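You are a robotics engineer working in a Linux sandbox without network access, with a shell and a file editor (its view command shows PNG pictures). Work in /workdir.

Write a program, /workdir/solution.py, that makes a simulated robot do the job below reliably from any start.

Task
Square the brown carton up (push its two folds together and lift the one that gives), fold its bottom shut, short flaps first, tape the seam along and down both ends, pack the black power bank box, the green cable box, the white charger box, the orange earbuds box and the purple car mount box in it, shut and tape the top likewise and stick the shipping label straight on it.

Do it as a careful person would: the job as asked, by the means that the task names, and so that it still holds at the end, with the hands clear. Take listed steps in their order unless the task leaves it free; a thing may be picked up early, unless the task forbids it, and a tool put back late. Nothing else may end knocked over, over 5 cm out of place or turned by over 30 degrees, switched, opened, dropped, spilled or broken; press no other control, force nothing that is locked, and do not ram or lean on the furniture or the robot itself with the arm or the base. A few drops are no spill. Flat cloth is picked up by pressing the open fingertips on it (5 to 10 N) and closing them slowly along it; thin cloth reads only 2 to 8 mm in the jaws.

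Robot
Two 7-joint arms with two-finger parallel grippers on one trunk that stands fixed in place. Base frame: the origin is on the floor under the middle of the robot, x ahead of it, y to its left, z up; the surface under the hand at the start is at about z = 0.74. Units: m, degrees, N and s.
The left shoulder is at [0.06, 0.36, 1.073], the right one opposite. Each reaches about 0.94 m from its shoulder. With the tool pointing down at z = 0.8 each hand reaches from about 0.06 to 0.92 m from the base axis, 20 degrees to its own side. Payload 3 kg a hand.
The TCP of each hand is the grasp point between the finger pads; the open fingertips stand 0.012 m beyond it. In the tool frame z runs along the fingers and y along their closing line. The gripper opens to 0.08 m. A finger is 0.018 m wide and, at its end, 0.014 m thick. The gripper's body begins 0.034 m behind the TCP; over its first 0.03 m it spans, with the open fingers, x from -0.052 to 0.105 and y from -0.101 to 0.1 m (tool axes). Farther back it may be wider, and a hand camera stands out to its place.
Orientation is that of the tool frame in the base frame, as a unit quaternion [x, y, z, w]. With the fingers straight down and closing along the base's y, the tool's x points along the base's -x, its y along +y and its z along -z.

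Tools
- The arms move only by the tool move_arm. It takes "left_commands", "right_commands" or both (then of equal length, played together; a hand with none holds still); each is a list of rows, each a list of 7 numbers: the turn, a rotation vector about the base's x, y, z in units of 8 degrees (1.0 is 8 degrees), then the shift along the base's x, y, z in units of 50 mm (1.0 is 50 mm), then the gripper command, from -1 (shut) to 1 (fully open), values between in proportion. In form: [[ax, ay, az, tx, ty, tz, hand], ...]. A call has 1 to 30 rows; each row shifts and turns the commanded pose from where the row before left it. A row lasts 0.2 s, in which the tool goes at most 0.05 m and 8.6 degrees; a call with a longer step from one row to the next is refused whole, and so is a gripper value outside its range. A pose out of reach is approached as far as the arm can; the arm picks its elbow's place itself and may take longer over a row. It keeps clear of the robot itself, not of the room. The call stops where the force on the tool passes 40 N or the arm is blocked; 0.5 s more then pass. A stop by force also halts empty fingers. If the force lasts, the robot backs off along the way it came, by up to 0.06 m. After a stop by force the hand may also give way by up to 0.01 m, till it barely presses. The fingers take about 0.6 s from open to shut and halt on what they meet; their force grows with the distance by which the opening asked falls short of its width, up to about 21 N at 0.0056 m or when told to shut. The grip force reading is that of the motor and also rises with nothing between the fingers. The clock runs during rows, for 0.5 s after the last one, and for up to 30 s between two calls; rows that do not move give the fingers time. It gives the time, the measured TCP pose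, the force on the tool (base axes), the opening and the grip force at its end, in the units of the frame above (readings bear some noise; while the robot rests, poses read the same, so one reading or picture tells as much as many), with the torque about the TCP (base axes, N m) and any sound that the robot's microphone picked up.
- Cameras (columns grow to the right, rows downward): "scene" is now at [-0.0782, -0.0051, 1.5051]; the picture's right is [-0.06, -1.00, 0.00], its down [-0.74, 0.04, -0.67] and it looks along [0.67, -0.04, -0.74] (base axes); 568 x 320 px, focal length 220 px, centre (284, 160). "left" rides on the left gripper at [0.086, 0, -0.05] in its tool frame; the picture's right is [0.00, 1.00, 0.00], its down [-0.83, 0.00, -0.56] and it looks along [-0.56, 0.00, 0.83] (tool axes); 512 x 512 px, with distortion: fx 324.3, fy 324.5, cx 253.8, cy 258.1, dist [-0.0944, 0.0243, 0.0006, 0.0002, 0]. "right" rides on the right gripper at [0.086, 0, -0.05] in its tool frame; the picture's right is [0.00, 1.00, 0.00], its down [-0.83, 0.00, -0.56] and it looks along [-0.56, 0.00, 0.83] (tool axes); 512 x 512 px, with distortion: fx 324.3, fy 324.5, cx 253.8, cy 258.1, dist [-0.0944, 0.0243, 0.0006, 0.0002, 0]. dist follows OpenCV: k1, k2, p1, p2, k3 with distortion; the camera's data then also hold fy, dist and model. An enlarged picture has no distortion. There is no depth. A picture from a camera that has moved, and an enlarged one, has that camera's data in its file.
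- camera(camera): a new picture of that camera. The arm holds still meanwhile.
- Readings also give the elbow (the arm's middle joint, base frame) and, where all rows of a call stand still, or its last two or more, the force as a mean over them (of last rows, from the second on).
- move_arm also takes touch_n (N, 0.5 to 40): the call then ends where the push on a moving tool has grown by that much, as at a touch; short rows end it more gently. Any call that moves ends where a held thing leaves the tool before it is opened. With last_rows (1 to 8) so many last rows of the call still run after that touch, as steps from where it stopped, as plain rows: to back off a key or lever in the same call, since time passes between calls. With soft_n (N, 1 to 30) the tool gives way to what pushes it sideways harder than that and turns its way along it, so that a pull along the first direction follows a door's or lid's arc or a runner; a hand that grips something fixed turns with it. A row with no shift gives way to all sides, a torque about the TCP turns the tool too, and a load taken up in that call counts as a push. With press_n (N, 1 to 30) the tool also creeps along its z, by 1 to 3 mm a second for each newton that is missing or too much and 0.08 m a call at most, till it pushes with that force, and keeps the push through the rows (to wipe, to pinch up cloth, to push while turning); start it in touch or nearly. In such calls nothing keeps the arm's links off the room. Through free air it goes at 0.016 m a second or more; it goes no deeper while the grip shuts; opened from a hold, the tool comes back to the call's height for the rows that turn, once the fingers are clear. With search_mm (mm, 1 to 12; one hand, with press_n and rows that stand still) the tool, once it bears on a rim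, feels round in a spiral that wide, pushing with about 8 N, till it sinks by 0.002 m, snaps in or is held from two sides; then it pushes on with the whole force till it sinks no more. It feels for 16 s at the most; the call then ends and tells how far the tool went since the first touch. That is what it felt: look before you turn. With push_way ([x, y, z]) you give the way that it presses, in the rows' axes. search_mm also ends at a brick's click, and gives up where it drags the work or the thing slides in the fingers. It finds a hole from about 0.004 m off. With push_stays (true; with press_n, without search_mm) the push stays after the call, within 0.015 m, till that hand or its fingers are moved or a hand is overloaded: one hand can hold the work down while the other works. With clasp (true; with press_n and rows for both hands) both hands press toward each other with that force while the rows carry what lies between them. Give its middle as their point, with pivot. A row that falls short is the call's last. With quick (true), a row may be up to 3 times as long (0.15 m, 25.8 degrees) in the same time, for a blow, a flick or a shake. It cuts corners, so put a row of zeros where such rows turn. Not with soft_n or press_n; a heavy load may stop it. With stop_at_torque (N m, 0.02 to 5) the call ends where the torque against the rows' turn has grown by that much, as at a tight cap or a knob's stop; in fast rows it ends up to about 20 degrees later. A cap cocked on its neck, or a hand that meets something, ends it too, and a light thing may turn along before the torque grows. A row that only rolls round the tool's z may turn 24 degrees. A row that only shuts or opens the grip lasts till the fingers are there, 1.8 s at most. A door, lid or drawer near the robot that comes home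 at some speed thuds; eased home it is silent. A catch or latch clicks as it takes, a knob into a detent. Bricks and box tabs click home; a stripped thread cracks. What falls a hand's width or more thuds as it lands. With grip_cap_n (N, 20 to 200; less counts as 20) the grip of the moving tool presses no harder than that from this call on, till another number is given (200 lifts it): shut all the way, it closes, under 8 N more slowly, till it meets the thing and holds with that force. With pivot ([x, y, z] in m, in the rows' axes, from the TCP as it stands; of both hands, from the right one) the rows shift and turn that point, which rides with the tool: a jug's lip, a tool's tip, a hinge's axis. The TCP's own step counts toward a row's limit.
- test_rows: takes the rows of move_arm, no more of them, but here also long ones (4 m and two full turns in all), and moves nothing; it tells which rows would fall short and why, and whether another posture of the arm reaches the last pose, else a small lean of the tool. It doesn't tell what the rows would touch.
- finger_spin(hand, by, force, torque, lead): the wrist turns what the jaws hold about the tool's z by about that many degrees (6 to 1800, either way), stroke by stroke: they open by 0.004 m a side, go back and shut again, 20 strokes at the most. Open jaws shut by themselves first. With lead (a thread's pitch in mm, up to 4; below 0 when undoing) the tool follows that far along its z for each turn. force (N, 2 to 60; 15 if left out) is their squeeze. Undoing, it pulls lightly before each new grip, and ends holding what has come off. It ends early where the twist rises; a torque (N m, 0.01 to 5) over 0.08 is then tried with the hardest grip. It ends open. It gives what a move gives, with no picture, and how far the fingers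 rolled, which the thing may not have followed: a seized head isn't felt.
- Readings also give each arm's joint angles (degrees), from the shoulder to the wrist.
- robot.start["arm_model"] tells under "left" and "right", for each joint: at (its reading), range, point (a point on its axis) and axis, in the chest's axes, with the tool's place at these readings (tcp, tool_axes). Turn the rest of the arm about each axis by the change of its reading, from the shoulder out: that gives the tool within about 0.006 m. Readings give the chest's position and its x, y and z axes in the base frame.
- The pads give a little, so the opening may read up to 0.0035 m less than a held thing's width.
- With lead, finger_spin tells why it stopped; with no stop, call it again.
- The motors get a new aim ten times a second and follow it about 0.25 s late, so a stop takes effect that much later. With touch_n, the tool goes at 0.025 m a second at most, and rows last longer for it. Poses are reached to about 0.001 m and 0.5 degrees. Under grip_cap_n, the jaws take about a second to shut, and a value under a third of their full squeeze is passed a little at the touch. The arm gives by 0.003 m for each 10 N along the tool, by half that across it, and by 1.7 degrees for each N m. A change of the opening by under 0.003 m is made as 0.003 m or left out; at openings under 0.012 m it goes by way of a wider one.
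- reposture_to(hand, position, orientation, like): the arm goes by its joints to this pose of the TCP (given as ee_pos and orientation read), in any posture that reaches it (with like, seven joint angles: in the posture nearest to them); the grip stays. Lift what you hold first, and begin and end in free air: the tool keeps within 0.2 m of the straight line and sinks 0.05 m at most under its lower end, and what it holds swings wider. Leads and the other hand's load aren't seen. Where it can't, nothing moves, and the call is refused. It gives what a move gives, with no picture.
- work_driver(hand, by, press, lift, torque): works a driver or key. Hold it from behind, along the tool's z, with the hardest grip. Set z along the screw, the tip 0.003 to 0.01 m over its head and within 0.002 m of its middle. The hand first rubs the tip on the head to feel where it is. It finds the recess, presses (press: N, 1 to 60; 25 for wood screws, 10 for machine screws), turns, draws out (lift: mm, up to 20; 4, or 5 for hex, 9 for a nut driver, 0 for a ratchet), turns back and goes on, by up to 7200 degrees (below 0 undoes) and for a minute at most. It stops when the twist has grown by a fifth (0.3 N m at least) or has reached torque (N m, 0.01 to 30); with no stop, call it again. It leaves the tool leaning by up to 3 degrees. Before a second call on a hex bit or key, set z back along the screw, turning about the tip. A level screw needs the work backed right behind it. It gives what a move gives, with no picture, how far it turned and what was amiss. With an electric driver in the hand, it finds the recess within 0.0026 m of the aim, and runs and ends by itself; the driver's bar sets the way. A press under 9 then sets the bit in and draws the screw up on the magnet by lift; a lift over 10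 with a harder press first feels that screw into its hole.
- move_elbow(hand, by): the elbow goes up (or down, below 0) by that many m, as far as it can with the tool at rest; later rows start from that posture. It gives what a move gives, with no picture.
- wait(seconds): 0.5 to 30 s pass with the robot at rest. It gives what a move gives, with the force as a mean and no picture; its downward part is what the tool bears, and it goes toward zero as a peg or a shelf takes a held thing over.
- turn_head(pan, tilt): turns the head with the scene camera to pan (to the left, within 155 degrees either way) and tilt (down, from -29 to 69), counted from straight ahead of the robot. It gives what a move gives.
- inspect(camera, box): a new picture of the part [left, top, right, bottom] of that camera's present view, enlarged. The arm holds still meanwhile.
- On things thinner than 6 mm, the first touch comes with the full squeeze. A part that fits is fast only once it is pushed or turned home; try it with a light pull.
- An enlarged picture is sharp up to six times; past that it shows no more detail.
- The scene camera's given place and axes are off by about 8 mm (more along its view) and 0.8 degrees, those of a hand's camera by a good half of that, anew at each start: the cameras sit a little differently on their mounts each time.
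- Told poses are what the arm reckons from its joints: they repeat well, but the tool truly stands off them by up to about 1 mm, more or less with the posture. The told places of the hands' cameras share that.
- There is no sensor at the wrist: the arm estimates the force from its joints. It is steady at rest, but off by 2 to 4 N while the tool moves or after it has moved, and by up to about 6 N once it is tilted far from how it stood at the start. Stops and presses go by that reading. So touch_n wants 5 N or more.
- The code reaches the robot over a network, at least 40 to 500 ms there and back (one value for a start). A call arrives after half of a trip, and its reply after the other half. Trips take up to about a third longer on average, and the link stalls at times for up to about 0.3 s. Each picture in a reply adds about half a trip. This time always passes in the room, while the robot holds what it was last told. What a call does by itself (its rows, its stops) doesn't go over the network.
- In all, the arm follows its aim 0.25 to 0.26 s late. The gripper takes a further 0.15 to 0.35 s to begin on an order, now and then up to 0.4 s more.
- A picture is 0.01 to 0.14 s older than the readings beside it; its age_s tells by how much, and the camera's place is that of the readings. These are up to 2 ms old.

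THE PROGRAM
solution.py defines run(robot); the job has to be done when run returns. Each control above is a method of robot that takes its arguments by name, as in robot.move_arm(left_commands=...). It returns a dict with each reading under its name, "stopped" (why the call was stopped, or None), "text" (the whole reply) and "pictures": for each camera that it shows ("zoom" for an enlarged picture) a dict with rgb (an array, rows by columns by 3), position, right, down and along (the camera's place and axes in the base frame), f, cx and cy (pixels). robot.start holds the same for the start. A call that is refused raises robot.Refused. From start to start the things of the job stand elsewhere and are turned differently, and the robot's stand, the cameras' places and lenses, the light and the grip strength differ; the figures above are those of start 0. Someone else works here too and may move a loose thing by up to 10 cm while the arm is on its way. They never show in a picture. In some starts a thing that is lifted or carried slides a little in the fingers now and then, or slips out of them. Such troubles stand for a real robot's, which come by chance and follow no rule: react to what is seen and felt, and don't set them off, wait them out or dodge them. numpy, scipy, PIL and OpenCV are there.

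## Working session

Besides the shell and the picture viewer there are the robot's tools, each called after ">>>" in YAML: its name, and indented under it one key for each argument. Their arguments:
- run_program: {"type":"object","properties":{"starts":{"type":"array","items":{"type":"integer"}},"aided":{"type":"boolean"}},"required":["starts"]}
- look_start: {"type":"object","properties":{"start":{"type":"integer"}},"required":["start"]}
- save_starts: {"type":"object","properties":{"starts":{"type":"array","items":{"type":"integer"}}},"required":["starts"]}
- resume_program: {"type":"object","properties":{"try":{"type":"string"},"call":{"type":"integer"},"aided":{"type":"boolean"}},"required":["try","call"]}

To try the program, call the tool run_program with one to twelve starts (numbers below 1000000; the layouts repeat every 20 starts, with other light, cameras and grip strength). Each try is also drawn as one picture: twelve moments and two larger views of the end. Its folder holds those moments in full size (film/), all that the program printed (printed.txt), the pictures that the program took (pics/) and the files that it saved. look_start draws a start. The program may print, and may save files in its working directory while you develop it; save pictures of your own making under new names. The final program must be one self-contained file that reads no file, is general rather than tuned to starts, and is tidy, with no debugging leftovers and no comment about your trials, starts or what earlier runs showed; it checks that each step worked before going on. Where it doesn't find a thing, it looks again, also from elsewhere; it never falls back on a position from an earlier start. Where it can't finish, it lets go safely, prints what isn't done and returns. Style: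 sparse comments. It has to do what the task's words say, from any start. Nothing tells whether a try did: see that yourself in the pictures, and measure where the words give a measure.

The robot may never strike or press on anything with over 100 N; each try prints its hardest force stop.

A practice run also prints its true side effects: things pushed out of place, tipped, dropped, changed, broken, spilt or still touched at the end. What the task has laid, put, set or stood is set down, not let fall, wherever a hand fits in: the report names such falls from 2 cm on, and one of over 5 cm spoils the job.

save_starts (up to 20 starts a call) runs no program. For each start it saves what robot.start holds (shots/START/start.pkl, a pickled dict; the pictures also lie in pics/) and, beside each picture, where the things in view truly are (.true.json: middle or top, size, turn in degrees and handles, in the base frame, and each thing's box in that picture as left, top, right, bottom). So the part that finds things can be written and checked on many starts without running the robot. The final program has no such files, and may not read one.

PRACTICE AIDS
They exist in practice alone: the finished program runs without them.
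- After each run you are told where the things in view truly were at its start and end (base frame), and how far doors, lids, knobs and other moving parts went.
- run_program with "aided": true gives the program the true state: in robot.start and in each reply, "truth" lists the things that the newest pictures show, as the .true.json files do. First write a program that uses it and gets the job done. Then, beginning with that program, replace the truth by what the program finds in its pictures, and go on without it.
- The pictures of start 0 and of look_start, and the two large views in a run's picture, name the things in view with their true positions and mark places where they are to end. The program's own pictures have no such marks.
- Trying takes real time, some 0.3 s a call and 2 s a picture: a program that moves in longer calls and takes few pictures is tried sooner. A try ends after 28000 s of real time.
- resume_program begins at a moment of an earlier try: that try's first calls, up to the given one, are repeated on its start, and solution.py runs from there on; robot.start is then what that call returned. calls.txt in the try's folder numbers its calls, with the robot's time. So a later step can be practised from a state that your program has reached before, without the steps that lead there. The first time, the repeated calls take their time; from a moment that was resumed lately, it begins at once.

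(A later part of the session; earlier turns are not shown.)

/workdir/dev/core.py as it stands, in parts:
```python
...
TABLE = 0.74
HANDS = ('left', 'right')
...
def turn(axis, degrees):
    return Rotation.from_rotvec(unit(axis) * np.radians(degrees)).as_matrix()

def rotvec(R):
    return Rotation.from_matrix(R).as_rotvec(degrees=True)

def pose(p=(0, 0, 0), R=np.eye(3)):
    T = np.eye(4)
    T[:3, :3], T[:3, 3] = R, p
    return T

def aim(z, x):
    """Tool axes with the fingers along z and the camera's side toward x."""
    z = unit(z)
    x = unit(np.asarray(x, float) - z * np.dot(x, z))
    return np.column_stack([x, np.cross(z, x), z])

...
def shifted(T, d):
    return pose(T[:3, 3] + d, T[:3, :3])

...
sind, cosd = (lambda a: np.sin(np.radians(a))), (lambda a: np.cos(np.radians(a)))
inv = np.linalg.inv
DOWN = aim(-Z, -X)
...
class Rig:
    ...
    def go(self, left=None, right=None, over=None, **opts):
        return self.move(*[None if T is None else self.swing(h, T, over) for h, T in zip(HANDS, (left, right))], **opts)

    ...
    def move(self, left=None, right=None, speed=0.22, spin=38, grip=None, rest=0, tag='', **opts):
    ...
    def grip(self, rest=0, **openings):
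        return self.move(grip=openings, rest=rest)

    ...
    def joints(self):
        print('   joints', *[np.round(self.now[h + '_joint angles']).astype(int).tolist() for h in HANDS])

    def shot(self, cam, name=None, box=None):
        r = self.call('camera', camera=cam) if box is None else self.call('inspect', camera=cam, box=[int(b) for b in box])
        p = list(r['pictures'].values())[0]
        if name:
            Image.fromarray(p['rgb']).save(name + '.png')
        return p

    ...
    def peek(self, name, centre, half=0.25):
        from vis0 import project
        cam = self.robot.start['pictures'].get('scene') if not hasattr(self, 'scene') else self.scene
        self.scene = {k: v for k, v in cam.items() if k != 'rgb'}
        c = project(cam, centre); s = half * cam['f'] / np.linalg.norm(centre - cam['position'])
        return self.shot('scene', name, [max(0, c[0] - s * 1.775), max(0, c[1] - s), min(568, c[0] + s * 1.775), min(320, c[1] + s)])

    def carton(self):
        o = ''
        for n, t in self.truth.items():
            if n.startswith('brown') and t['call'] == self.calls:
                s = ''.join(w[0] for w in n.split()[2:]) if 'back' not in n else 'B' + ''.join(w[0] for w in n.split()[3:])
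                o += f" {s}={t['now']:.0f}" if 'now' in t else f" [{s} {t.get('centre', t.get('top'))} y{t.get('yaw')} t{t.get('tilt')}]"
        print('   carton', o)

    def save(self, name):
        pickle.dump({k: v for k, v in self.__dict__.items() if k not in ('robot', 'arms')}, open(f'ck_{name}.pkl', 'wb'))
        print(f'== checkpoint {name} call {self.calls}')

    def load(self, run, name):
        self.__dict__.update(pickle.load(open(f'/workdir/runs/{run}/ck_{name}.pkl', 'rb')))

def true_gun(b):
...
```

```bash
cd /workdir; cp dev/job.py dev/job_old.py; cat > dev/job.py <<'E'
from core import *

ROLLER = np.array([0.1415, -0.0505, 0])
HALF = np.array([0.1138, 0.0787])
SKEW = -10

def yaw_of(T):
    return np.degrees(np.arctan2(T[1, 0], T[0, 0]))

def flat(x, y, z, yaw):
    return pose([x, y, z], turn(Z, yaw))

def between(A, B, t):
    return pose(A[:3, 3] + t * (B[:3, 3] - A[:3, 3]), Rotation.from_rotvec(t * rotvec(B[:3, :3] @ A[:3, :3].T), degrees=True).as_matrix() @ A[:3, :3])

class Job(Rig):
    held = np.array([-0.033, -0.0165, 0.0065])
    droop = 21.5

    def sounds(self):
        return str(self.now.get('heard') or '')

    def look(self, name=None, half=0.2):
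        self.peek(name, self.K[:3, 3], half)
        self.carton()

    def locate(self, z=None):
        self.look()
        t = self.truth['brown carton inside']
        if t['call'] != self.calls:
            for cam in HANDS:
                self.shot(cam); t = self.truth['brown carton inside']
                if t['call'] == self.calls: break
        old = self.K
        self.K = flat(*t['top'][:2], z or old[2, 3], (t['yaw'] + 90) % 180 - 90)
        print('   moved', np.round((inv(old) @ self.K)[:2, 3], 4), round(yaw_of(self.K) - yaw_of(old), 1), t['call'] == self.calls)

    def local(self, T, d):
        return shifted(T, self.K[:3, :3] @ d)

    def push(self, h):
        return self.K[:3, :3].T @ np.array(self.now.get(h + '_mean force', self.now[h + '_contact_force']))

    def pairs(self, make, *way, **opts):
        return self.move(*[[make(s, *w) for w in way] for s in (1, -1)], tag=str(way[-1])[:30], **opts)

    def survey(self):
        self.move(pose([0.34, 0.25, 1.15], DOWN), pose([0.34, -0.25, 1.15], DOWN))
        self.shot('left'); self.shot('right')
        t = self.truth
        self.edge = t['leaflet']['centre'][0] - 0.51
        self.side = t['leaflet']['centre'][1] + 0.035
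        self.G = flat(*t['red tape gun']['centre'], t['red tape gun']['yaw'])
        self.C = flat(*t['brown carton']['centre'][:2], TABLE, t['brown carton']['yaw'] + 90)
        self.lane = np.clip(0, self.side - 0.08, self.side - 0.02)
        print('edge', self.edge, 'side', self.side)

    def centre_blank(self):
        def press(s, C, z): return C @ pose([0, -0.075 + s * 0.12, z + 0.012], aim(-Z, s * Y))
        C, goal = self.C, flat(np.clip(0.54, self.edge + 0.13, self.edge + 0.2), self.side + 0.04, TABLE, 0)
        self.go(*[press(s, C, 0.06) for s in (1, -1)], over=0.95, grip=dict(left=0.04, right=0.04))
        self.pairs(press, (C, 0.02), speed=0.1)
        self.pairs(press, (C, 0.005), speed=0.03, rest=2)
        self.pairs(press, *[(between(C, goal, t), 0.005) for t in (0.25, 0.5, 0.75, 1)], speed=0.06, rest=1)
        self.pairs(press, (goal, 0.08))
        self.K = goal; self.look()
        t = self.truth['brown carton']
        self.C = flat(*t['centre'][:2], TABLE, t['yaw'] + 90)
        print('   off', np.round((inv(goal) @ self.C)[:2, 3], 4), t['yaw'] + 90, t['call'] == self.calls)

    def open_blank(self):
        C = self.C
        def folds(s, opened, rolled, slid=0, out=0, up=0):
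            crease = np.array([0, -0.108 + 0.127 * slid, 0])
            if s > 0:
                p, tilt, deep = crease + [0, 0.218 * cosd(rolled), 0.218 * sind(rolled) + 0.004], max(0, opened - rolled - 37), 0.009
            else:
                p, tilt, deep = crease + [0, -0.149 * cosd(opened - rolled), 0.149 * sind(opened - rolled) + 0.003], max(0, rolled - 35), 0.006
            return C @ pose(p + [0, s * out, up], turn(X, -s * tilt) @ aim(-Z, s * Y)) @ pose([0.009, 0, -0.011 if up else -deep])
        self.pairs(folds, (0, 0, 0, 0.01, 0.07), (0, 0, 0, 0.01, 0.02), speed=0.15)
        self.pairs(folds, (0, 0, 0, 0.01, 0.001), (0, 0, 0, 0, 0.001), speed=0.03, rest=1)
        for part in ((4, 8, 12, 16, 20), (25, 30, 35, 40), (45, 50, 55, 60)):
            self.pairs(folds, *[(a, max(0, (a - 28) * 0.532)) for a in part], speed=0.06, rest=2)
        self.look()
        self.pairs(folds, *[(a, (a - 28) * 0.532) for a in (66, 72, 78, 84, 90)],
                   (98, 38, 0.1), (106, 43, 0.2), (114, 48, 0.3), (122, 53, 0.4), (130, 57, 0.5), (134, 60, 0.5), speed=0.07, rest=20)
        self.pairs(folds, (125, 63, 0.6), (115, 67, 0.7), (105, 71, 0.85), (96, 74, 1), (88, 76, 1), speed=0.07, rest=1)
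        self.move(shifted(self.cmd['left'], 0.05 * Y), shifted(self.cmd['right'], -0.03 * Y), speed=0.04)
        self.move([shifted(self.cmd['left'], [0, 0.04, 0.02])], [shifted(self.cmd['right'], [0, -0.01, 0.14])])
        self.K = C @ pose([0, -0.061, HALF[0]])
        self.look()

    def clasp(self, s, frame, grasp, out):
        """A hand whose fingertips meet a long wall; grasp is (x, z, roll) in the frame."""
        x, z, roll, pitch = grasp
        return frame @ pose([x, s * (HALF[1] + out), z], turn(Y, roll) @ turn(X, -s * pitch) @ aim(-s * Y, Z)) @ pose(-0.012 * Z)

    def tumble(self, begin, end, grasp, reach, lift):
        """Clasps the carton and turns it a quarter round its short axis, top away from the robot."""
        self.pairs(self.clasp, (begin, grasp, 0.005), speed=0.06)
        self.pairs(self.clasp, (begin, grasp, -0.005), speed=0.02, rest=2)
        def way(t):
            T = between(begin, end, t)
            T[2, 3] = TABLE + reach[0] * cosd(90 * t) + reach[1] * sind(90 * t) + lift
            return T @ pose(R=turn(Y, 90 * t))
        self.pairs(self.clasp, *[(way(t), grasp, -0.005) for t in np.linspace(0, 1, 13)], speed=0.1, rest=1); self.joints()
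        final = end @ pose(R=turn(Y, 90))
        self.pairs(self.clasp, (final, grasp, -0.005), speed=0.03, rest=2)
        self.pairs(self.clasp, (final, grasp, 0.035), speed=0.04)

    def stand_up(self):
        begin, grasp = self.K, (-0.005, 0.045, -90, 0)
        near = [self.clasp(1, begin, grasp, 0.11), self.clasp(-1, begin, grasp, 0.03)]
        self.move(*[[shifted(T, 0.05 * Z), T] for T in near], grip=dict(left=0.06, right=0.06)); self.joints()
        end = flat(self.edge + 0.12, self.lane, TABLE + 0.127, SKEW)
        self.tumble(begin, end, grasp, (0.114, 0.127), 0.015)
        self.K = end @ pose([0, 0, 0.05])
        self.locate()

    def end_hand(self, s, x, z):
        far = 1 if self.K[1, 3] > 0.03 else -1
        return self.K @ pose([far * s * x, 0, z + 0.012], aim(-Z, s * Y))

    def fold_shorts(self):
        self.go(*[self.end_hand(s, 0.142, 0.096) for s in (1, -1)], over=self.K[2, 3] + 0.143, grip=dict(left=0, right=0)); self.joints()
        self.pairs(self.end_hand, (0.142, 0.058), (0.131, 0.058), speed=0.1)
        for g in (0.03, 0.055, 0.08):
            self.grip(left=g, right=g)
        self.pairs(self.end_hand, (0.118, 0.046), (0.108, 0.031), (0.108, 0.011), (0.118, 0.001), (0.127, -0.004), (0.127, -0.021), speed=0.06, rest=12)
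        self.pairs(self.end_hand, (0.127, 0.1))
        self.move(*[self.local(self.cmd[h], [0, s * 0.17, 0.02]) for h, s in zip(HANDS, (1, -1))])
        self.locate()

    def fold_longs(self):
        def tips(z): return self.K @ pose([0, 0.04, z + 0.012], aim(-Z, Y))
        def right(a, lift=0, r=0.0725):
            off, tilt = (np.interp(a, [0, 35, 50, 60, 70, 80, 90], v) for v in ([0, 0, 0.002, 0.0036, 0.006, 0.007, 0.003], [12, 25, 30, 40, 45, 45, 45]))
            p = [0.085, r * sind(a) - off * cosd(a) - 0.077, r * cosd(a) + off * sind(a) + lift]
            return self.K @ pose(p, aim([0, sind(tilt), -cosd(tilt)], -Y)) @ pose(-0.012 * Z)
        def left(a, lift=0):
            r = np.interp(a, [50, 90], [0.0725, 0.077])
            return self.K @ pose([-0.07, 0.077 - r * sind(a), r * cosd(a) + 0.012 + lift], DOWN)
        self.move([self.local(tips(0.12), 0.13 * Y), tips(0.1)], [self.local(right(0, 0.05), -0.1 * Y), right(0, 0.03)], grip=dict(right=0))
        self.move([tips(0.04), tips(-0.007)], speed=0.08, rest=2)
        self.move(None, [right(a) for a in range(0, 36, 5)], speed=0.04, rest=1)
        self.move([tips(0.1), self.local(tips(0.1), [-0.05, 0.12, 0.01])])
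        self.move(None, [right(a) for a in range(40, 91, 5)] + [right(90, r=0.054)], speed=0.05, rest=1); self.joints()
        self.go(self.local(left(0, 0.03), 0.1 * Y), grip=dict(left=0))
        self.move(left(0, 0.03))
        self.locate()
        self.move([left(a) for a in range(0, 85, 7)] + [left(90, -0.003)], speed=0.045, rest=1)
        self.move(grip=dict(left=0.02), rest=3)
        self.move(None, [self.local(self.cmd['right'], d) for d in ([0, -0.02, 0.03], [0.0, -0.15, 0.09])], speed=0.15)
        self.locate()

    def in_hand(self, droop=None):
        return pose(self.held, turn(Y, -(self.droop if droop is None else droop)) @ DOWN)

    def gun(self, x, z, lean, yaw=0, frame=None, droop=None):
        R = turn(Z, yaw) @ np.column_stack([-Z, X, -Y]) @ turn(Z, -lean)
        return (self.K if frame is None else frame) @ pose([x, 0, z], R) @ pose(-ROLLER) @ self.in_hand(droop)

    def roll(self, *way, speed=0.03, spin=20):
        self.move(right=[self.gun(*w) for w in way], speed=speed, spin=spin, rest=3, tag=str(np.round(way[-1], 4).tolist()))
        return self.sounds()

    def see_gun(self):
        self.shot('right'); g = true_gun(self)
        self.held, self.droop = g[:3, 3], np.degrees(np.arcsin(g[0, 2]))

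    def take_gun(self):
        G = self.G
        self.held, self.droop = Job.held.copy(), Job.droop
        level = G @ self.in_hand(0)
        grasp = G @ pose(self.held, turn(X, -10) @ DOWN)
        self.go(right=shifted(grasp, 0.1 * Z), over=self.K[2, 3] + 0.1, grip=dict(right=0.055))
        self.move(right=grasp, speed=0.1)
        self.grip(right=0, rest=5)
        self.move(right=shifted(level, 0.1 * Z), speed=0.1, rest=1)
        self.move(right=shifted(level, 0.27 * Z))
        spot = flat(np.clip(G[0, 3], 0.52, 0.6), G[1, 3] + 0.01, TABLE, -45)
        def stand(z, droop): return self.gun(0, z, -10, frame=spot, droop=droop)
        self.droop = 15
        self.go(right=stand(0.07, 15)); self.joints()
        self.see_gun()
        self.move(right=stand(0.02, self.droop), speed=0.1)
        self.move(right=stand(0.009, self.droop), speed=0.03, rest=2)
        self.move(right=stand(0.009, -13), spin=25, rest=2)
        self.move(right=stand(0.03, -13), speed=0.05, rest=1)
        self.see_gun(); self.joints()
        self.move(right=stand(self.K[2, 3] - TABLE + 0.05, self.droop))
        self.move(right=self.gun(0.16, 0.05, 15)); self.joints()
E
cat > solution.py <<'E'
import sys; sys.path.insert(0,'/workdir/dev')
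from job import *
def run(robot):
    b=Job(robot); t0=time.time()
    b.survey(); b.centre_blank(); b.save('flat'); b.open_blank(); b.save('lying'); b.stand_up(); b.save('stood')
    b.fold_shorts(); b.save('shorts'); b.fold_longs(); b.save('shut'); b.take_gun(); b.save('gun')
E
```

```text
(no output)
```

>>> run_program:
  starts: [17,18,15,3]
  aided: true

```text
start 17: the program crashed; ended at 27 s after 14 calls; force stops 1, the hardest at 45 N; side effects: none; picture: runs/058_start17/film.png
truly, at the start (base frame, m): brown carton middle [0.401, 0.025, 0.742], turned -65.0 degrees; black power bank box middle [0.397, 0.256, 0.762], turned -94.0 degrees; brown carton inside top [0.361, 0.006, 0.818], turned -65.0 degrees; green cable box middle [0.485, 0.363, 0.76], turned -94.0 degrees; white charger box middle [0.515, 0.252, 0.765], turned -92.0 degrees; orange earbuds box middle [0.6, 0.359, 0.763], turned -92.0 degrees; purple car mount box middle [0.612, 0.249, 0.765], turned -90.0 degrees; shipping label middle [0.479, -0.507, 0.815], turned -83.0 degrees; leaflet middle [0.79, -0.035, 0.873], turned -90.0 degrees; picking mat middle [0.498, 0.307, 0.744], turned -92.0 degrees; brown carton back top flap middle [0.545, -0.073, 0.751], turned to 0.0 degrees (shut 90.0, open 0.0); brown carton left top flap middle [0.463, 0.093, 0.748], turned to 0.0 degrees (shut 90.0, open 0.0); brown carton back wall middle [0.465, -0.111, 0.751], turned to 178.0 degrees (shut 90.0, open 0.0); red tape gun middle [0.499, -0.308, 0.769], turned 12.0 degrees; brown carton front top flap middle [0.481, 0.063, 0.742], turned to 0.0 degrees (shut 90.0, open 0.0); brown carton left wall middle [0.386, 0.057, 0.748], turned to 2.0 degrees (shut 90.0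, open 0.0)
truly, at the end (base frame, m): brown carton middle [0.477, 0.052, 0.742], turned -88.0 degrees; black power bank box middle [0.397, 0.256, 0.762], turned -94.0 degrees; brown carton inside top [0.432, 0.051, 0.819], turned -88.0 degrees; green cable box middle [0.485, 0.363, 0.76], turned -94.0 degrees; white charger box middle [0.515, 0.252, 0.765], turned -92.0 degrees; orange earbuds box middle [0.6, 0.359, 0.763], turned -92.0 degrees; purple car mount box middle [0.612, 0.249, 0.765], turned -90.0 degrees; shipping label middle [0.479, -0.507, 0.815], turned -83.0 degrees; brown carton left wall middle [0.476, 0.087, 0.748], turned to 2.0 degrees (shut 90.0, open 0.0); brown carton right wall middle [0.482, -0.133, 0.744], turned to 2.0 degrees (shut 90.0, open 0.0); brown carton left top flap middle [0.561, 0.089, 0.748], turned to 0.1 degrees (shut 90.0, open 0.0); brown carton left bottom flap middle [0.391, 0.085, 0.748], turned to 0.2 degrees (shut 90.0, open 0.0); brown carton back wall middle [0.481, -0.098, 0.751], turned to 178.0 degrees (shut 90.0, open 0.0); picking mat middle [0.498, 0.307, 0.744], turned -92.0 degrees; brown carton right top flap middle [0.567, -0.131, 0.744], turned to -0.1 degrees (shut 90.0, open 0.0); brown carton right bottom flap middle [0.397, -0.135, 0.744], turned to -0.1 degrees (shut 90.0, open 0.0)
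truly, parts that move: brown carton back top flap turns from 90 (shut) to 0 (open) degrees: 0 at the start, 0 to 0 on the way, 0 at the end; brown carton left top flap turns from 90 (shut) to 0 (open) degrees: 0 at the start, 0 to 0.1 on the way, 0.1 at the end; brown carton back wall turns from 90 (shut) to 0 (open) degrees: 178 at the start, 178 to 178 on the way, 178 at the end; brown carton front top flap turns from 90 (shut) to 0 (open) degrees: 0 at the start, 0 to 0.2 on the way, 0.2 at the end; brown carton left wall turns from 90 (shut) to 0 (open) degrees: 2 at the start, 2 to 2 on the way, 2 at the end; brown carton back bottom flap turns from 90 (shut) to 0 (open) degrees: 0 at the start, 0 to 0 on the way, 0 at the end; brown carton left bottom flap turns from 90 (shut) to 0 (open) degrees: 0 at the start, 0 to 0.2 on the way, 0.2 at the end; brown carton front bottom flap turns from 90 (shut) to 0 (open) degrees: 0 at the start, 0 to 0.1 on the way, -0 at the end
[0.479, 0.086, 0.832] e[-1, 1, 0] 0d F[0.2, -0.7, 0.1] g40.1/0 | r [0.48, -0.154, 0.832] e[0, 1, 1] 0d F[1.0, 0.2, 0.4] g40.1/0 
   carton  [ [0.479, 0.04, 0.742] y-89.0 t0] [i [0.434, 0.039, 0.818] y-89.0 tNone] Btf=0 ltf=0 Bw=178 ftf=0 lw=2 Bbf=0 lbf=0 rbf=0
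   off [-0.001  0.   ] 1.0 True
== checkpoint flat call 9
#10 t20 (0, 0, 0, 0.01, 0.02) | l [0.476, 0.17, 0.776] e[-1, 1, 1] 0d F[0.0, -0.3, 0.4] g40.1/0 | r [0.484, -0.235, 0.774] e[0, 1, 0] 0d F[-2.8, -0.5, 1.8] g40.1/0 
#11 t22 (0, 0, 0, 0, 0.001) | l [0.476, 0.161, 0.756] e[0, 2, 0] 0d F[-0.4, 3.9, 2.2] g40.3/0 | r [0.484, -0.226, 0.755] e[1, 0, 0] 0d F[0.3, -4.5, 0.2] g40.1/0 
#12 t24 (20, 0) | l [0.477, 0.163, 0.755] e[0, 4, 2] 0d F[-0.5, 11.0, 5.4] g40.1/0 | r [0.484, -0.221, 0.8] e[1, -4, 0] 1d F[0.0, -15.5, -0.4] g39.9/0 
#13 t26 (40, 6.384) | l [0.475, 0.17, 0.773] e[-2, 13, -4] 1d F[-1.5, 31.1, -5.7] g40.1/0 | r [0.484, -0.211, 0.831] e[1, -10, 0] 1d F[-0.5, -31.6, 4.6] g39.9/0 
#14 t27 (60, 17.024) | l [0.475, 0.172, 0.785] e[-2, 22, -31] 7d F[-0.1, 0.6, 0.6] g40.1/0 | r [0.484, -0.209, 0.838] e[1, -23, -13] 1d F[-2.3, 1.1, 2.1] g40.1/0 {'stopped': 'stopped in row 3 (left hand): the force on the tool passed its limit at 45 N (the readings'}
   joints [5, 22, 16, 143, -22, 19, -48] [48, 12, -26, 146, 12, 24, -79]
Traceback (most recent call last):
  File "solution.py", line 5, in run
    b.survey(); b.centre_blank(); b.save('flat'); b.open_blank(); b.save('lying'); b.stand_up(); b.save('stood')
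                                                  ~~~~~~~~~~~~^^
  File "/workdir/dev/job.py", line 83, in open_blank
    self.pairs(folds, *[(a, max(0, (a - 28) * 0.532)) for a in part], speed=0.06, rest=2)
    ~~~~~~~~~~^^^^^^^^^^^^^^^^^^^^^^^^^^^^^^^^^^^^^^^^^^^^^^^^^^^^^^^^^^^^^^^^^^^^^^^^^^^
  File "/workdir/dev/job.py", line 45, in pairs
    return self.move(*[[make(s, *w) for w in way] for s in (1, -1)], tag=str(way[-1])[:30], **opts)
           ~~~~~~~~~^^^^^^^^^^^^^^^^^^^^^^^^^^^^^^^^^^^^^^^^^^^^^^^^^^^^^^^^^^^^^^^^^^^^^^^^^^^^^^^
  File "/workdir/dev/core.py", line 176, in move
    raise Stuck(r['stopped'])
core.Stuck: stopped in row 3 (left hand): the force on the tool passed its limit at 45 N (the readings are from after the stop); the commanded pose is now the measured one

start 18: the program crashed; ended at 3 s after 3 calls; force stops 0; side effects: none; picture: runs/058_start18/film.png
truly, at the start (base frame, m): brown carton middle [0.698, 0.043, 0.742], turned -81.0 degrees; black power bank box middle [0.592, 0.25, 0.762], turned -90.0 degrees; brown carton inside top [0.654, 0.036, 0.818], turned -81.0 degrees; green cable box middle [0.674, 0.362, 0.76], turned -90.0 degrees; white charger box middle [0.71, 0.253, 0.765], turned -88.0 degrees; orange earbuds box middle [0.789, 0.366, 0.763], turned -88.0 degrees; purple car mount box middle [0.807, 0.256, 0.765], turned -86.0 degrees; shipping label middle [0.674, -0.495, 0.815], turned -90.0 degrees; brown carton back bottom flap middle [0.635, -0.119, 0.751], turned to 0.0 degrees (shut 90.0, open 0.0); picking mat middle [0.69, 0.308, 0.744], turned -88.0 degrees; red tape gun middle [0.691, -0.31, 0.769], turned 8.0 degrees; brown carton back wall middle [0.723, -0.104, 0.751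], turned to 178.0 degrees (shut 90.0, open 0.0); brown carton front bottom flap middle [0.611, 0.029, 0.742], turned to 0.0 degrees (shut 90.0, open 0.0); brown carton left bottom flap middle [0.609, 0.064, 0.748], turned to 0.0 degrees (shut 90.0, open 0.0); brown carton left wall middle [0.693, 0.078, 0.748], turned to 2.0 degrees (shut 90.0, open 0.0); brown carton back top flap middle [0.81, -0.09, 0.751], turned to 0.0 degrees (shut 90.0, open 0.0)
truly, at the end (base frame, m): brown carton middle [0.698, 0.043, 0.742], turned -81.0 degrees; black power bank box middle [0.592, 0.25, 0.762], turned -90.0 degrees; brown carton inside top [0.654, 0.036, 0.818], turned -81.0 degrees; green cable box middle [0.674, 0.362, 0.76], turned -90.0 degrees; white charger box middle [0.71, 0.253, 0.765], turned -88.0 degrees; orange earbuds box middle [0.789, 0.366, 0.763], turned -88.0 degrees; purple car mount box middle [0.807, 0.256, 0.765], turned -86.0 degrees; shipping label middle [0.674, -0.495, 0.815], turned -90.0 degrees
truly, parts that move: brown carton back bottom flap turns from 90 (shut) to 0 (open) degrees: 0 at the start, 0 to 0 on the way, 0 at the end; brown carton back wall turns from 90 (shut) to 0 (open) degrees: 178 at the start, 178 to 178 on the way, 178 at the end; brown carton front bottom flap turns from 90 (shut) to 0 (open) degrees: 0 at the start, 0 to 0 on the way, 0 at the end; brown carton left bottom flap turns from 90 (shut) to 0 (open) degrees: 0 at the start, 0 to 0 on the way, 0 at the end; brown carton left wall turns from 90 (shut) to 0 (open) degrees: 2 at the start, 2 to 2 on the way, 2 at the end; brown carton back top flap turns from 90 (shut) to 0 (open) degrees: 0 at the start, 0 to 0 on the way, 0 at the end
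#1 t3  | l [0.341, 0.25, 1.15] e[1, -1, 0] 0d F[0.2, 1.1, -0.5] g79.9/0 | r [0.341, -0.25, 1.15] e[1, 0, 0] 0d F[0.6, -1.2, 3.0] g79.9/0 
Traceback (most recent call last):
  File "solution.py", line 5, in run
    b.survey(); b.centre_blank(); b.save('flat'); b.open_blank(); b.save('lying'); b.stand_up(); b.save('stood')
    ~~~~~~~~^^
  File "/workdir/dev/job.py", line 51, in survey
    self.edge = t['leaflet']['centre'][0] - 0.51
                ~^^^^^^^^^^^
KeyError: 'leaflet'

start 15: the program crashed; ended at 5 s after 3 calls; force stops 0; side effects: none; picture: runs/058_start15/film.png
truly, at the start (base frame, m): brown carton middle [0.595, 0.192, 0.742], turned -89.0 degrees; black power bank box middle [0.535, 0.4, 0.762], turned -92.0 degrees; brown carton inside top [0.55, 0.191, 0.818], turned -89.0 degrees; green cable box middle [0.62, 0.51, 0.76], turned -92.0 degrees; white charger box middle [0.653, 0.4, 0.765], turned -90.0 degrees; orange earbuds box middle [0.735, 0.51, 0.763], turned -90.0 degrees; purple car mount box middle [0.75, 0.4, 0.765], turned -88.0 degrees; shipping label middle [0.624, -0.345, 0.815], turned -90.0 degrees; red tape gun middle [0.633, -0.176, 0.769], turned 8.0 degrees; brown carton back top flap middle [0.686, 0.043, 0.751], turned to 0.0 degrees (shut 90.0, open 0.0); brown carton back wall middle [0.597, 0.042, 0.751], turned to 178.0 degrees (shut 90.0, open 0.0); brown carton back bottom flap middle [0.509, 0.04, 0.751], turned to 0.0 degrees (shut 90.0, open 0.0); brown carton left bottom flap middle [0.509, 0.226, 0.748], turned to 0.0 degrees (shut 90.0, open 0.0); brown carton front bottom flap middle [0.506, 0.19, 0.742], turned to 0.0 degrees (shut 90.0, open 0.0); brown carton left wall middle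 [0.594, 0.227, 0.748], turned to 2.0 degrees (shut 90.0, open 0.0); brown carton front top flap middle [0.684, 0.193, 0.742], turned to 0.0 degrees (shut 90.0, open 0.0)
truly, at the end (base frame, m): black power bank box middle [0.535, 0.4, 0.762], turned -92.0 degrees; brown carton inside top [0.55, 0.191, 0.818], turned -89.0 degrees; green cable box middle [0.62, 0.51, 0.76], turned -92.0 degrees; white charger box middle [0.653, 0.4, 0.765], turned -90.0 degrees; orange earbuds box middle [0.735, 0.51, 0.763], turned -90.0 degrees; purple car mount box middle [0.75, 0.4, 0.765], turned -88.0 degrees; shipping label middle [0.624, -0.345, 0.815], turned -90.0 degrees; brown carton left bottom flap middle [0.509, 0.226, 0.748], turned to 0.0 degrees (shut 90.0, open 0.0); brown carton front bottom flap middle [0.506, 0.19, 0.742], turned to 0.0 degrees (shut 90.0, open 0.0)
truly, parts that move: brown carton back top flap turns from 90 (shut) to 0 (open) degrees: 0 at the start, 0 to 0 on the way, 0 at the end; brown carton back wall turns from 90 (shut) to 0 (open) degrees: 178 at the start, 178 to 178 on the way, 178 at the end; brown carton back bottom flap turns from 90 (shut) to 0 (open) degrees: 0 at the start, 0 to 0 on the way, 0 at the end; brown carton left bottom flap turns from 90 (shut) to 0 (open) degrees: 0 at the start, 0 to 0 on the way, 0 at the end; brown carton front bottom flap turns from 90 (shut) to 0 (open) degrees: 0 at the start, 0 to 0 on the way, 0 at the end; brown carton left wall turns from 90 (shut) to 0 (open) degrees: 2 at the start, 2 to 2 on the way, 2 at the end; brown carton front top flap turns from 90 (shut) to 0 (open) degrees: 0 at the start, 0 to 0 on the way, 0 at the end
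#1 t3  | l [0.34, 0.25, 1.151] e[0, 0, 1] 0d F[-0.1, -0.1, 1.8] g79.9/0 | r [0.34, -0.25, 1.151] e[0, 0, 1] 0d F[0.3, -1.1, 3.3] g79.9/0 
Traceback (most recent call last):
  File "solution.py", line 5, in run
    b.survey(); b.centre_blank(); b.save('flat'); b.open_blank(); b.save('lying'); b.stand_up(); b.save('stood')
    ~~~~~~~~^^
  File "/workdir/dev/job.py", line 51, in survey
    self.edge = t['leaflet']['centre'][0] - 0.51
                ~^^^^^^^^^^^
KeyError: 'leaflet'

start 3: the program crashed; ended at 2 s after 3 calls; force stops 0; side effects: none; picture: runs/058_start3/film.png
truly, at the start (base frame, m): brown carton middle [0.609, -0.03, 0.742], turned -91.0 degrees; black power bank box middle [0.485, 0.192, 0.762], turned -90.0 degrees; brown carton inside top [0.565, -0.03, 0.818], turned -91.0 degrees; green cable box middle [0.566, 0.305, 0.76], turned -90.0 degrees; white charger box middle [0.603, 0.197, 0.765], turned -88.0 degrees; orange earbuds box middle [0.681, 0.309, 0.763], turned -88.0 degrees; purple car mount box middle [0.7, 0.2, 0.765], turned -86.0 degrees; shipping label middle [0.598, -0.551, 0.815], turned -96.0 degrees; picking mat middle [0.583, 0.251, 0.744], turned -88.0 degrees; brown carton back wall middle [0.607, -0.18, 0.751], turned to 178.0 degrees (shut 90.0, open 0.0); brown carton back bottom flap middle [0.518, -0.179, 0.751], turned to 0.0 degrees (shut 90.0, open 0.0); brown carton back top flap middle [0.696, -0.181, 0.751], turned to 0.0 degrees (shut 90.0, open 0.0); red tape gun middle [0.596, -0.371, 0.769], turned 13.0 degrees; brown carton left bottom flap middle [0.525, 0.006, 0.748], turned to 0.0 degrees (shut 90.0, open 0.0); brown carton front bottom flap middle [0.52, -0.029, 0.742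], turned to 0.0 degrees (shut 90.0, open 0.0); brown carton left wall middle [0.61, 0.005, 0.748], turned to 2.0 degrees (shut 90.0, open 0.0)
truly, at the end (base frame, m): brown carton middle [0.609, -0.03, 0.742], turned -91.0 degrees; black power bank box middle [0.485, 0.192, 0.762], turned -90.0 degrees; brown carton inside top [0.565, -0.03, 0.818], turned -91.0 degrees; green cable box middle [0.566, 0.305, 0.76], turned -90.0 degrees; white charger box middle [0.603, 0.197, 0.765], turned -88.0 degrees; orange earbuds box middle [0.681, 0.309, 0.763], turned -88.0 degrees; purple car mount box middle [0.7, 0.2, 0.765], turned -86.0 degrees; shipping label middle [0.598, -0.551, 0.815], turned -96.0 degrees; brown carton back bottom flap middle [0.518, -0.179, 0.751], turned to 0.0 degrees (shut 90.0, open 0.0)
truly, parts that move: brown carton back wall turns from 90 (shut) to 0 (open) degrees: 178 at the start, 178 to 178 on the way, 178 at the end; brown carton back bottom flap turns from 90 (shut) to 0 (open) degrees: 0 at the start, 0 to 0 on the way, 0 at the end; brown carton back top flap turns from 90 (shut) to 0 (open) degrees: 0 at the start, 0 to 0 on the way, 0 at the end; brown carton left bottom flap turns from 90 (shut) to 0 (open) degrees: 0 at the start, 0 to 0 on the way, 0 at the end; brown carton front bottom flap turns from 90 (shut) to 0 (open) degrees: 0 at the start, 0 to 0 on the way, 0 at the end; brown carton left wall turns from 90 (shut) to 0 (open) degrees: 2 at the start, 2 to 2 on the way, 2 at the end
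#1 t2  | l [0.34, 0.25, 1.149] e[0, 0, -1] 0d F[-1.0, 2.1, -1.3] g80.0/0 | r [0.34, -0.25, 1.149] e[0, 0, -1] 0d F[-1.3, 0.2, -0.2] g80.0/0 
Traceback (most recent call last):
  File "solution.py", line 5, in run
    b.survey(); b.centre_blank(); b.save('flat'); b.open_blank(); b.save('lying'); b.stand_up(); b.save('stood')
    ~~~~~~~~^^
  File "/workdir/dev/job.py", line 51, in survey
    self.edge = t['leaflet']['centre'][0] - 0.51
                ~^^^^^^^^^^^
KeyError: 'leaflet'
```

```bash
cd /workdir/runs; ls -d 05[89]* 06*; for d in 058* 059* 060* 061*; do stat -c '%w %y %n' $d/solution.py $d/film.png; done
```

```text
058_start15
058_start17
058_start18
058_start3
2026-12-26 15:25:16.947150920 +0000 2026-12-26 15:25:16.950425867 +0000 058_start15/solution.py
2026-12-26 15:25:35.295151591 +0000 1970-01-01 00:00:00.000000000 +0000 058_start15/film.png
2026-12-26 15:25:15.287150860 +0000 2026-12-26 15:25:15.291581346 +0000 058_start17/solution.py
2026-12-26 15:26:16.995153115 +0000 1970-01-01 00:00:00.000000000 +0000 058_start17/film.png
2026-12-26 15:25:16.363150899 +0000 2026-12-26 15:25:16.367781391 +0000 058_start18/solution.py
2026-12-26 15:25:31.927151468 +0000 1970-01-01 00:00:00.000000000 +0000 058_start18/film.png
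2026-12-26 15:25:16.787150915 +0000 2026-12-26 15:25:16.788862626 +0000 058_start3/solution.py
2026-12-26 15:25:31.543151454 +0000 1970-01-01 00:00:00.000000000 +0000 058_start3/film.pngls: cannot access '06*': No such file or directory
stat: cannot statx '059*/solution.py': No such file or directory
stat: cannot statx '059*/film.png': No such file or directory
stat: cannot statx '060*/solution.py': No such file or directory
stat: cannot statx '060*/film.png': No such file or directory
stat: cannot statx '061*/solution.py': No such file or directory
stat: cannot statx '061*/film.png': No such file or directory
```

View /workdir/runs/058_start17/film.png

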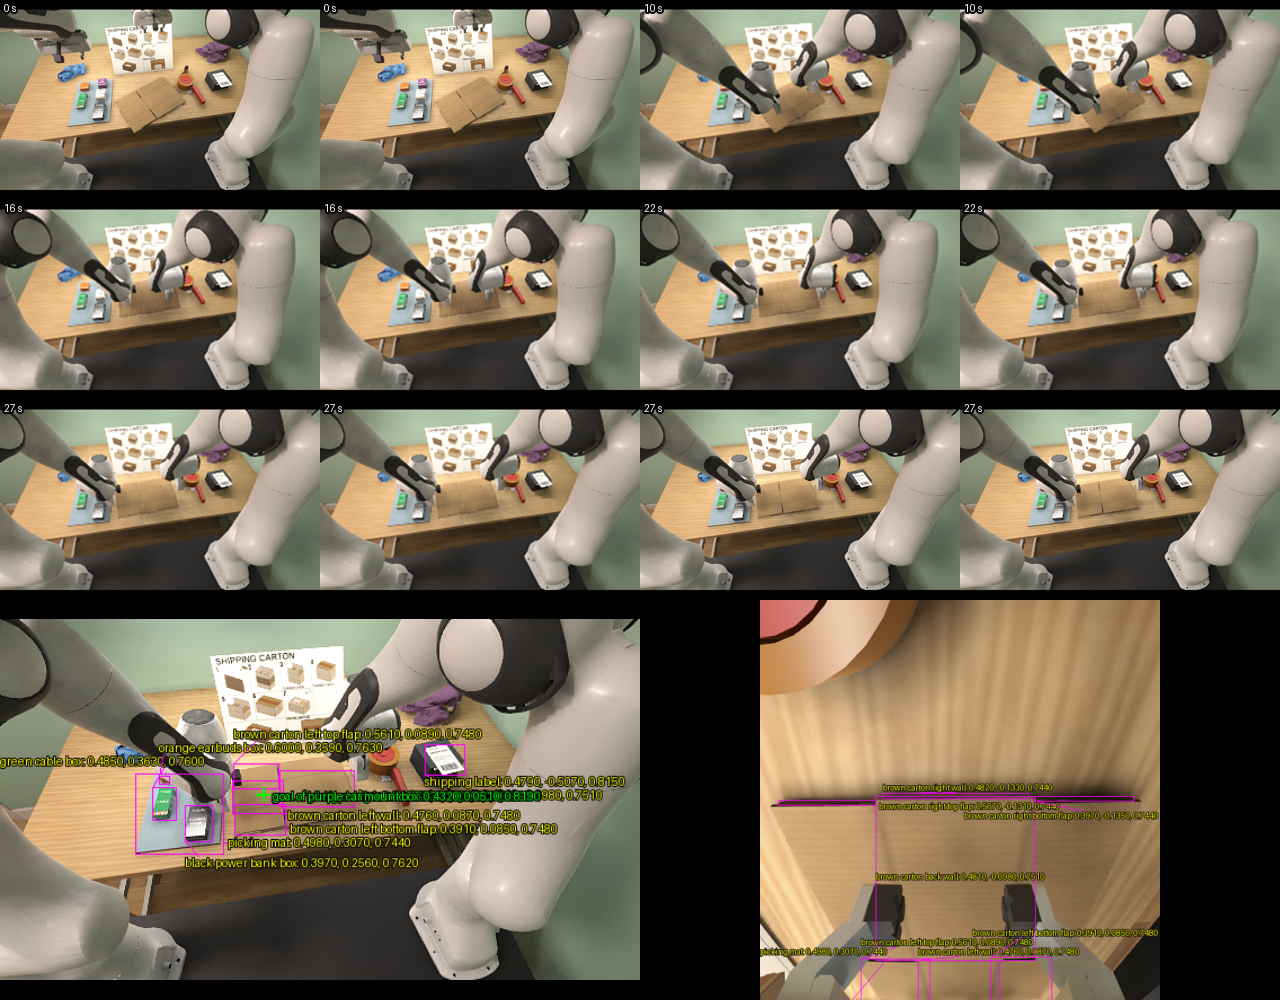

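```bash
cd /workdir
cat > solution.py <<'E'
import sys; sys.path.insert(0,'/workdir/dev')
from job import *
def run(robot):
    b=Job(robot); b.load('058_start17','flat'); b.verbose=False; C=b.C
    def f(s,out,up,tilt):
        p=np.array([0,0.1105,0.0035]) if s>0 else np.array([0,-0.2585,0.009])
        return C@pose(p+[0,s*out,up],turn(X,-s*tilt)@aim(-Z,s*Y))@pose([0.009,0,-0.0095 if s>0 else -0.006])
    b.pairs(f,(0.01,0.07,0),(0.01,0.02,0))
    for name,tl,tr,ul,ur in [('A',0,0,0,0),('B',10,-10,0,0),('D',0,0,0.03,0),('C',10,10,0.02,0.02),('E',15,-12,0,0.03)]:
        b.move(f(1,0.008,0.001,tl),f(-1,0.008,0.001,tr),speed=0.04)
        b.move(f(1,-0.002,0,tl),f(-1,-0.002,0,tr),speed=0.03)
        o=name; top=0
        for d in (0.002,0.004,0.006,0.008,0.010,0.012):
            b.move(f(1,-d,ul,tl),f(-1,-d,ur,tr),speed=0.03,rest=2)
            F=(b.push('left')[1]-b.push('right')[1])/2
            o+=f' {F:.1f}'
            if F>32 or F<top-1: break
            top=F
        print(o,np.round(b.push('left'),1),np.round(b.push('right'),1)); b.look(name)
        if b.truth['brown carton back wall']['now']<172: break
        b.move(f(1,-0.002,ul,tl),f(-1,-0.002,ur,tr),speed=0.03)
        b.move([f(1,-0.002,0,tl),f(1,0.008,0.001,tl)],[f(-1,-0.002,0,tr),f(-1,0.008,0.001,tr)],speed=0.03)
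E
```

```text
(no output)
```

>>> resume_program:
  try: "058_start17"
  call: 9
  aided: true

```text
start 17: the program crashed; ended at 20 s after 1 calls; force stops 1, the hardest at 42 N; side effects: tape gun is still touched; picture: runs/059_start17/film.png
truly, at the start (base frame, m): brown carton middle [0.401, 0.025, 0.742], turned -65.0 degrees; black power bank box middle [0.397, 0.256, 0.762], turned -94.0 degrees; brown carton inside top [0.361, 0.006, 0.818], turned -65.0 degrees; green cable box middle [0.485, 0.363, 0.76], turned -94.0 degrees; white charger box middle [0.515, 0.252, 0.765], turned -92.0 degrees; orange earbuds box middle [0.6, 0.359, 0.763], turned -92.0 degrees; purple car mount box middle [0.612, 0.249, 0.765], turned -90.0 degrees; shipping label middle [0.479, -0.507, 0.815], turned -83.0 degrees; leaflet middle [0.79, -0.035, 0.873], turned -90.0 degrees; picking mat middle [0.498, 0.307, 0.744], turned -92.0 degrees; brown carton back top flap middle [0.545, -0.073, 0.751], turned to 0.0 degrees (shut 90.0, open 0.0); brown carton left top flap middle [0.463, 0.093, 0.748], turned to 0.0 degrees (shut 90.0, open 0.0); brown carton back wall middle [0.465, -0.111, 0.751], turned to 178.0 degrees (shut 90.0, open 0.0); red tape gun middle [0.499, -0.308, 0.769], turned 12.0 degrees; brown carton front top flap middle [0.481, 0.063, 0.742], turned to 0.0 degrees (shut 90.0, open 0.0); brown carton left wall middle [0.386, 0.057, 0.748], turned to 2.0 degrees (shut 90.0, open 0.0)
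truly, at the end (base frame, m): brown carton middle [0.479, 0.04, 0.742], turned -89.0 degrees; black power bank box middle [0.397, 0.256, 0.762], turned -94.0 degrees; brown carton inside top [0.434, 0.039, 0.818], turned -89.0 degrees; green cable box middle [0.485, 0.363, 0.76], turned -94.0 degrees; white charger box middle [0.515, 0.252, 0.765], turned -92.0 degrees; orange earbuds box middle [0.6, 0.359, 0.763], turned -92.0 degrees; purple car mount box middle [0.612, 0.249, 0.765], turned -90.0 degrees; shipping label middle [0.479, -0.507, 0.815], turned -83.0 degrees; red tape gun middle [0.504, -0.31, 0.772], turned 9.0 degrees; brown carton left wall middle [0.478, 0.075, 0.748], turned to 2.0 degrees (shut 90.0, open 0.0); brown carton right wall middle [0.48, -0.145, 0.744], turned to 2.0 degrees (shut 90.0, open 0.0); brown carton left bottom flap middle [0.393, 0.074, 0.748], turned to 0.0 degrees (shut 90.0, open 0.0); brown carton back wall middle [0.48, -0.11, 0.751], turned to 178.0 degrees (shut 90.0, open 0.0); brown carton left top flap middle [0.563, 0.076, 0.748], turned to 0.0 degrees (shut 90.0, open 0.0); brown carton right bottom flap middle [0.395, -0.146, 0.744], turned to 0.0 degrees (shut 90.0, open 0.0); picking mat middle [0.498, 0.307, 0.744], turned -92.0 degrees
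truly, parts that move: brown carton back top flap turns from 90 (shut) to 0 (open) degrees: 0 at the start, 0 to 0 on the way, 0 at the end; brown carton left top flap turns from 90 (shut) to 0 (open) degrees: 0 at the start, 0 to 0 on the way, 0 at the end; brown carton back wall turns from 90 (shut) to 0 (open) degrees: 178 at the start, 178 to 178 on the way, 178 at the end; brown carton front top flap turns from 90 (shut) to 0 (open) degrees: 0 at the start, 0 to 0.1 on the way, 0.1 at the end; brown carton left wall turns from 90 (shut) to 0 (open) degrees: 2 at the start, 2 to 2 on the way, 2 at the end; brown carton back bottom flap turns from 90 (shut) to 0 (open) degrees: 0 at the start, 0 to 0 on the way, 0 at the end; brown carton left bottom flap turns from 90 (shut) to 0 (open) degrees: 0 at the start, 0 to 0 on the way, 0 at the end; brown carton front bottom flap turns from 90 (shut) to 0 (open) degrees: 0 at the start, 0 to 0.1 on the way, 0.1 at the end
   joints [4, 22, 17, 143, -21, 17, -49] [42, 19, -21, 147, 23, 15, -91]
Traceback (most recent call last):
  File "solution.py", line 8, in run
    b.pairs(f,(0.01,0.07,0),(0.01,0.02,0))
    ~~~~~~~^^^^^^^^^^^^^^^^^^^^^^^^^^^^^^^
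  File "/workdir/dev/job.py", line 45, in pairs
    return self.move(*[[make(s, *w) for w in way] for s in (1, -1)], tag=str(way[-1])[:30], **opts)
           ~~~~~~~~~^^^^^^^^^^^^^^^^^^^^^^^^^^^^^^^^^^^^^^^^^^^^^^^^^^^^^^^^^^^^^^^^^^^^^^^^^^^^^^^
  File "/workdir/dev/core.py", line 176, in move
    raise Stuck(r['stopped'])
core.Stuck: stopped in row 4 (right hand): the force on the tool passed its limit at 42 N (the readings are from after the stop); the commanded pose is now the measured one
```

```bash
cd /workdir; python3 - <<'E'
import re
s=open('dev/job.py').read()
s=s.replace("""        self.edge = t['leaflet']['centre'][0] - 0.51
        self.side = t['leaflet']['centre'][1] + 0.035
""","""        self.edge = 0.28 + 0.05 * round((t['black power bank box']['centre'][0] - 0.39) / 0.05)
        self.side = 0.05 * round((t['black power bank box']['centre'][1] - 0.25) / 0.05)
""")
s=s.replace("flat(np.clip(0.54, self.edge + 0.13, self.edge + 0.2), self.side + 0.04, TABLE, 0)","flat(self.edge + 0.13, self.side + 0.045, TABLE, 0)")
open('dev/job.py','w').write(s)
s=open('solution.py').read()
s=s.replace("b.load('058_start17','flat');","b.survey(); b.centre_blank(); b.save('flat');")
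open('solution.py','w').write(s)
E
```

```text
(no output)
```

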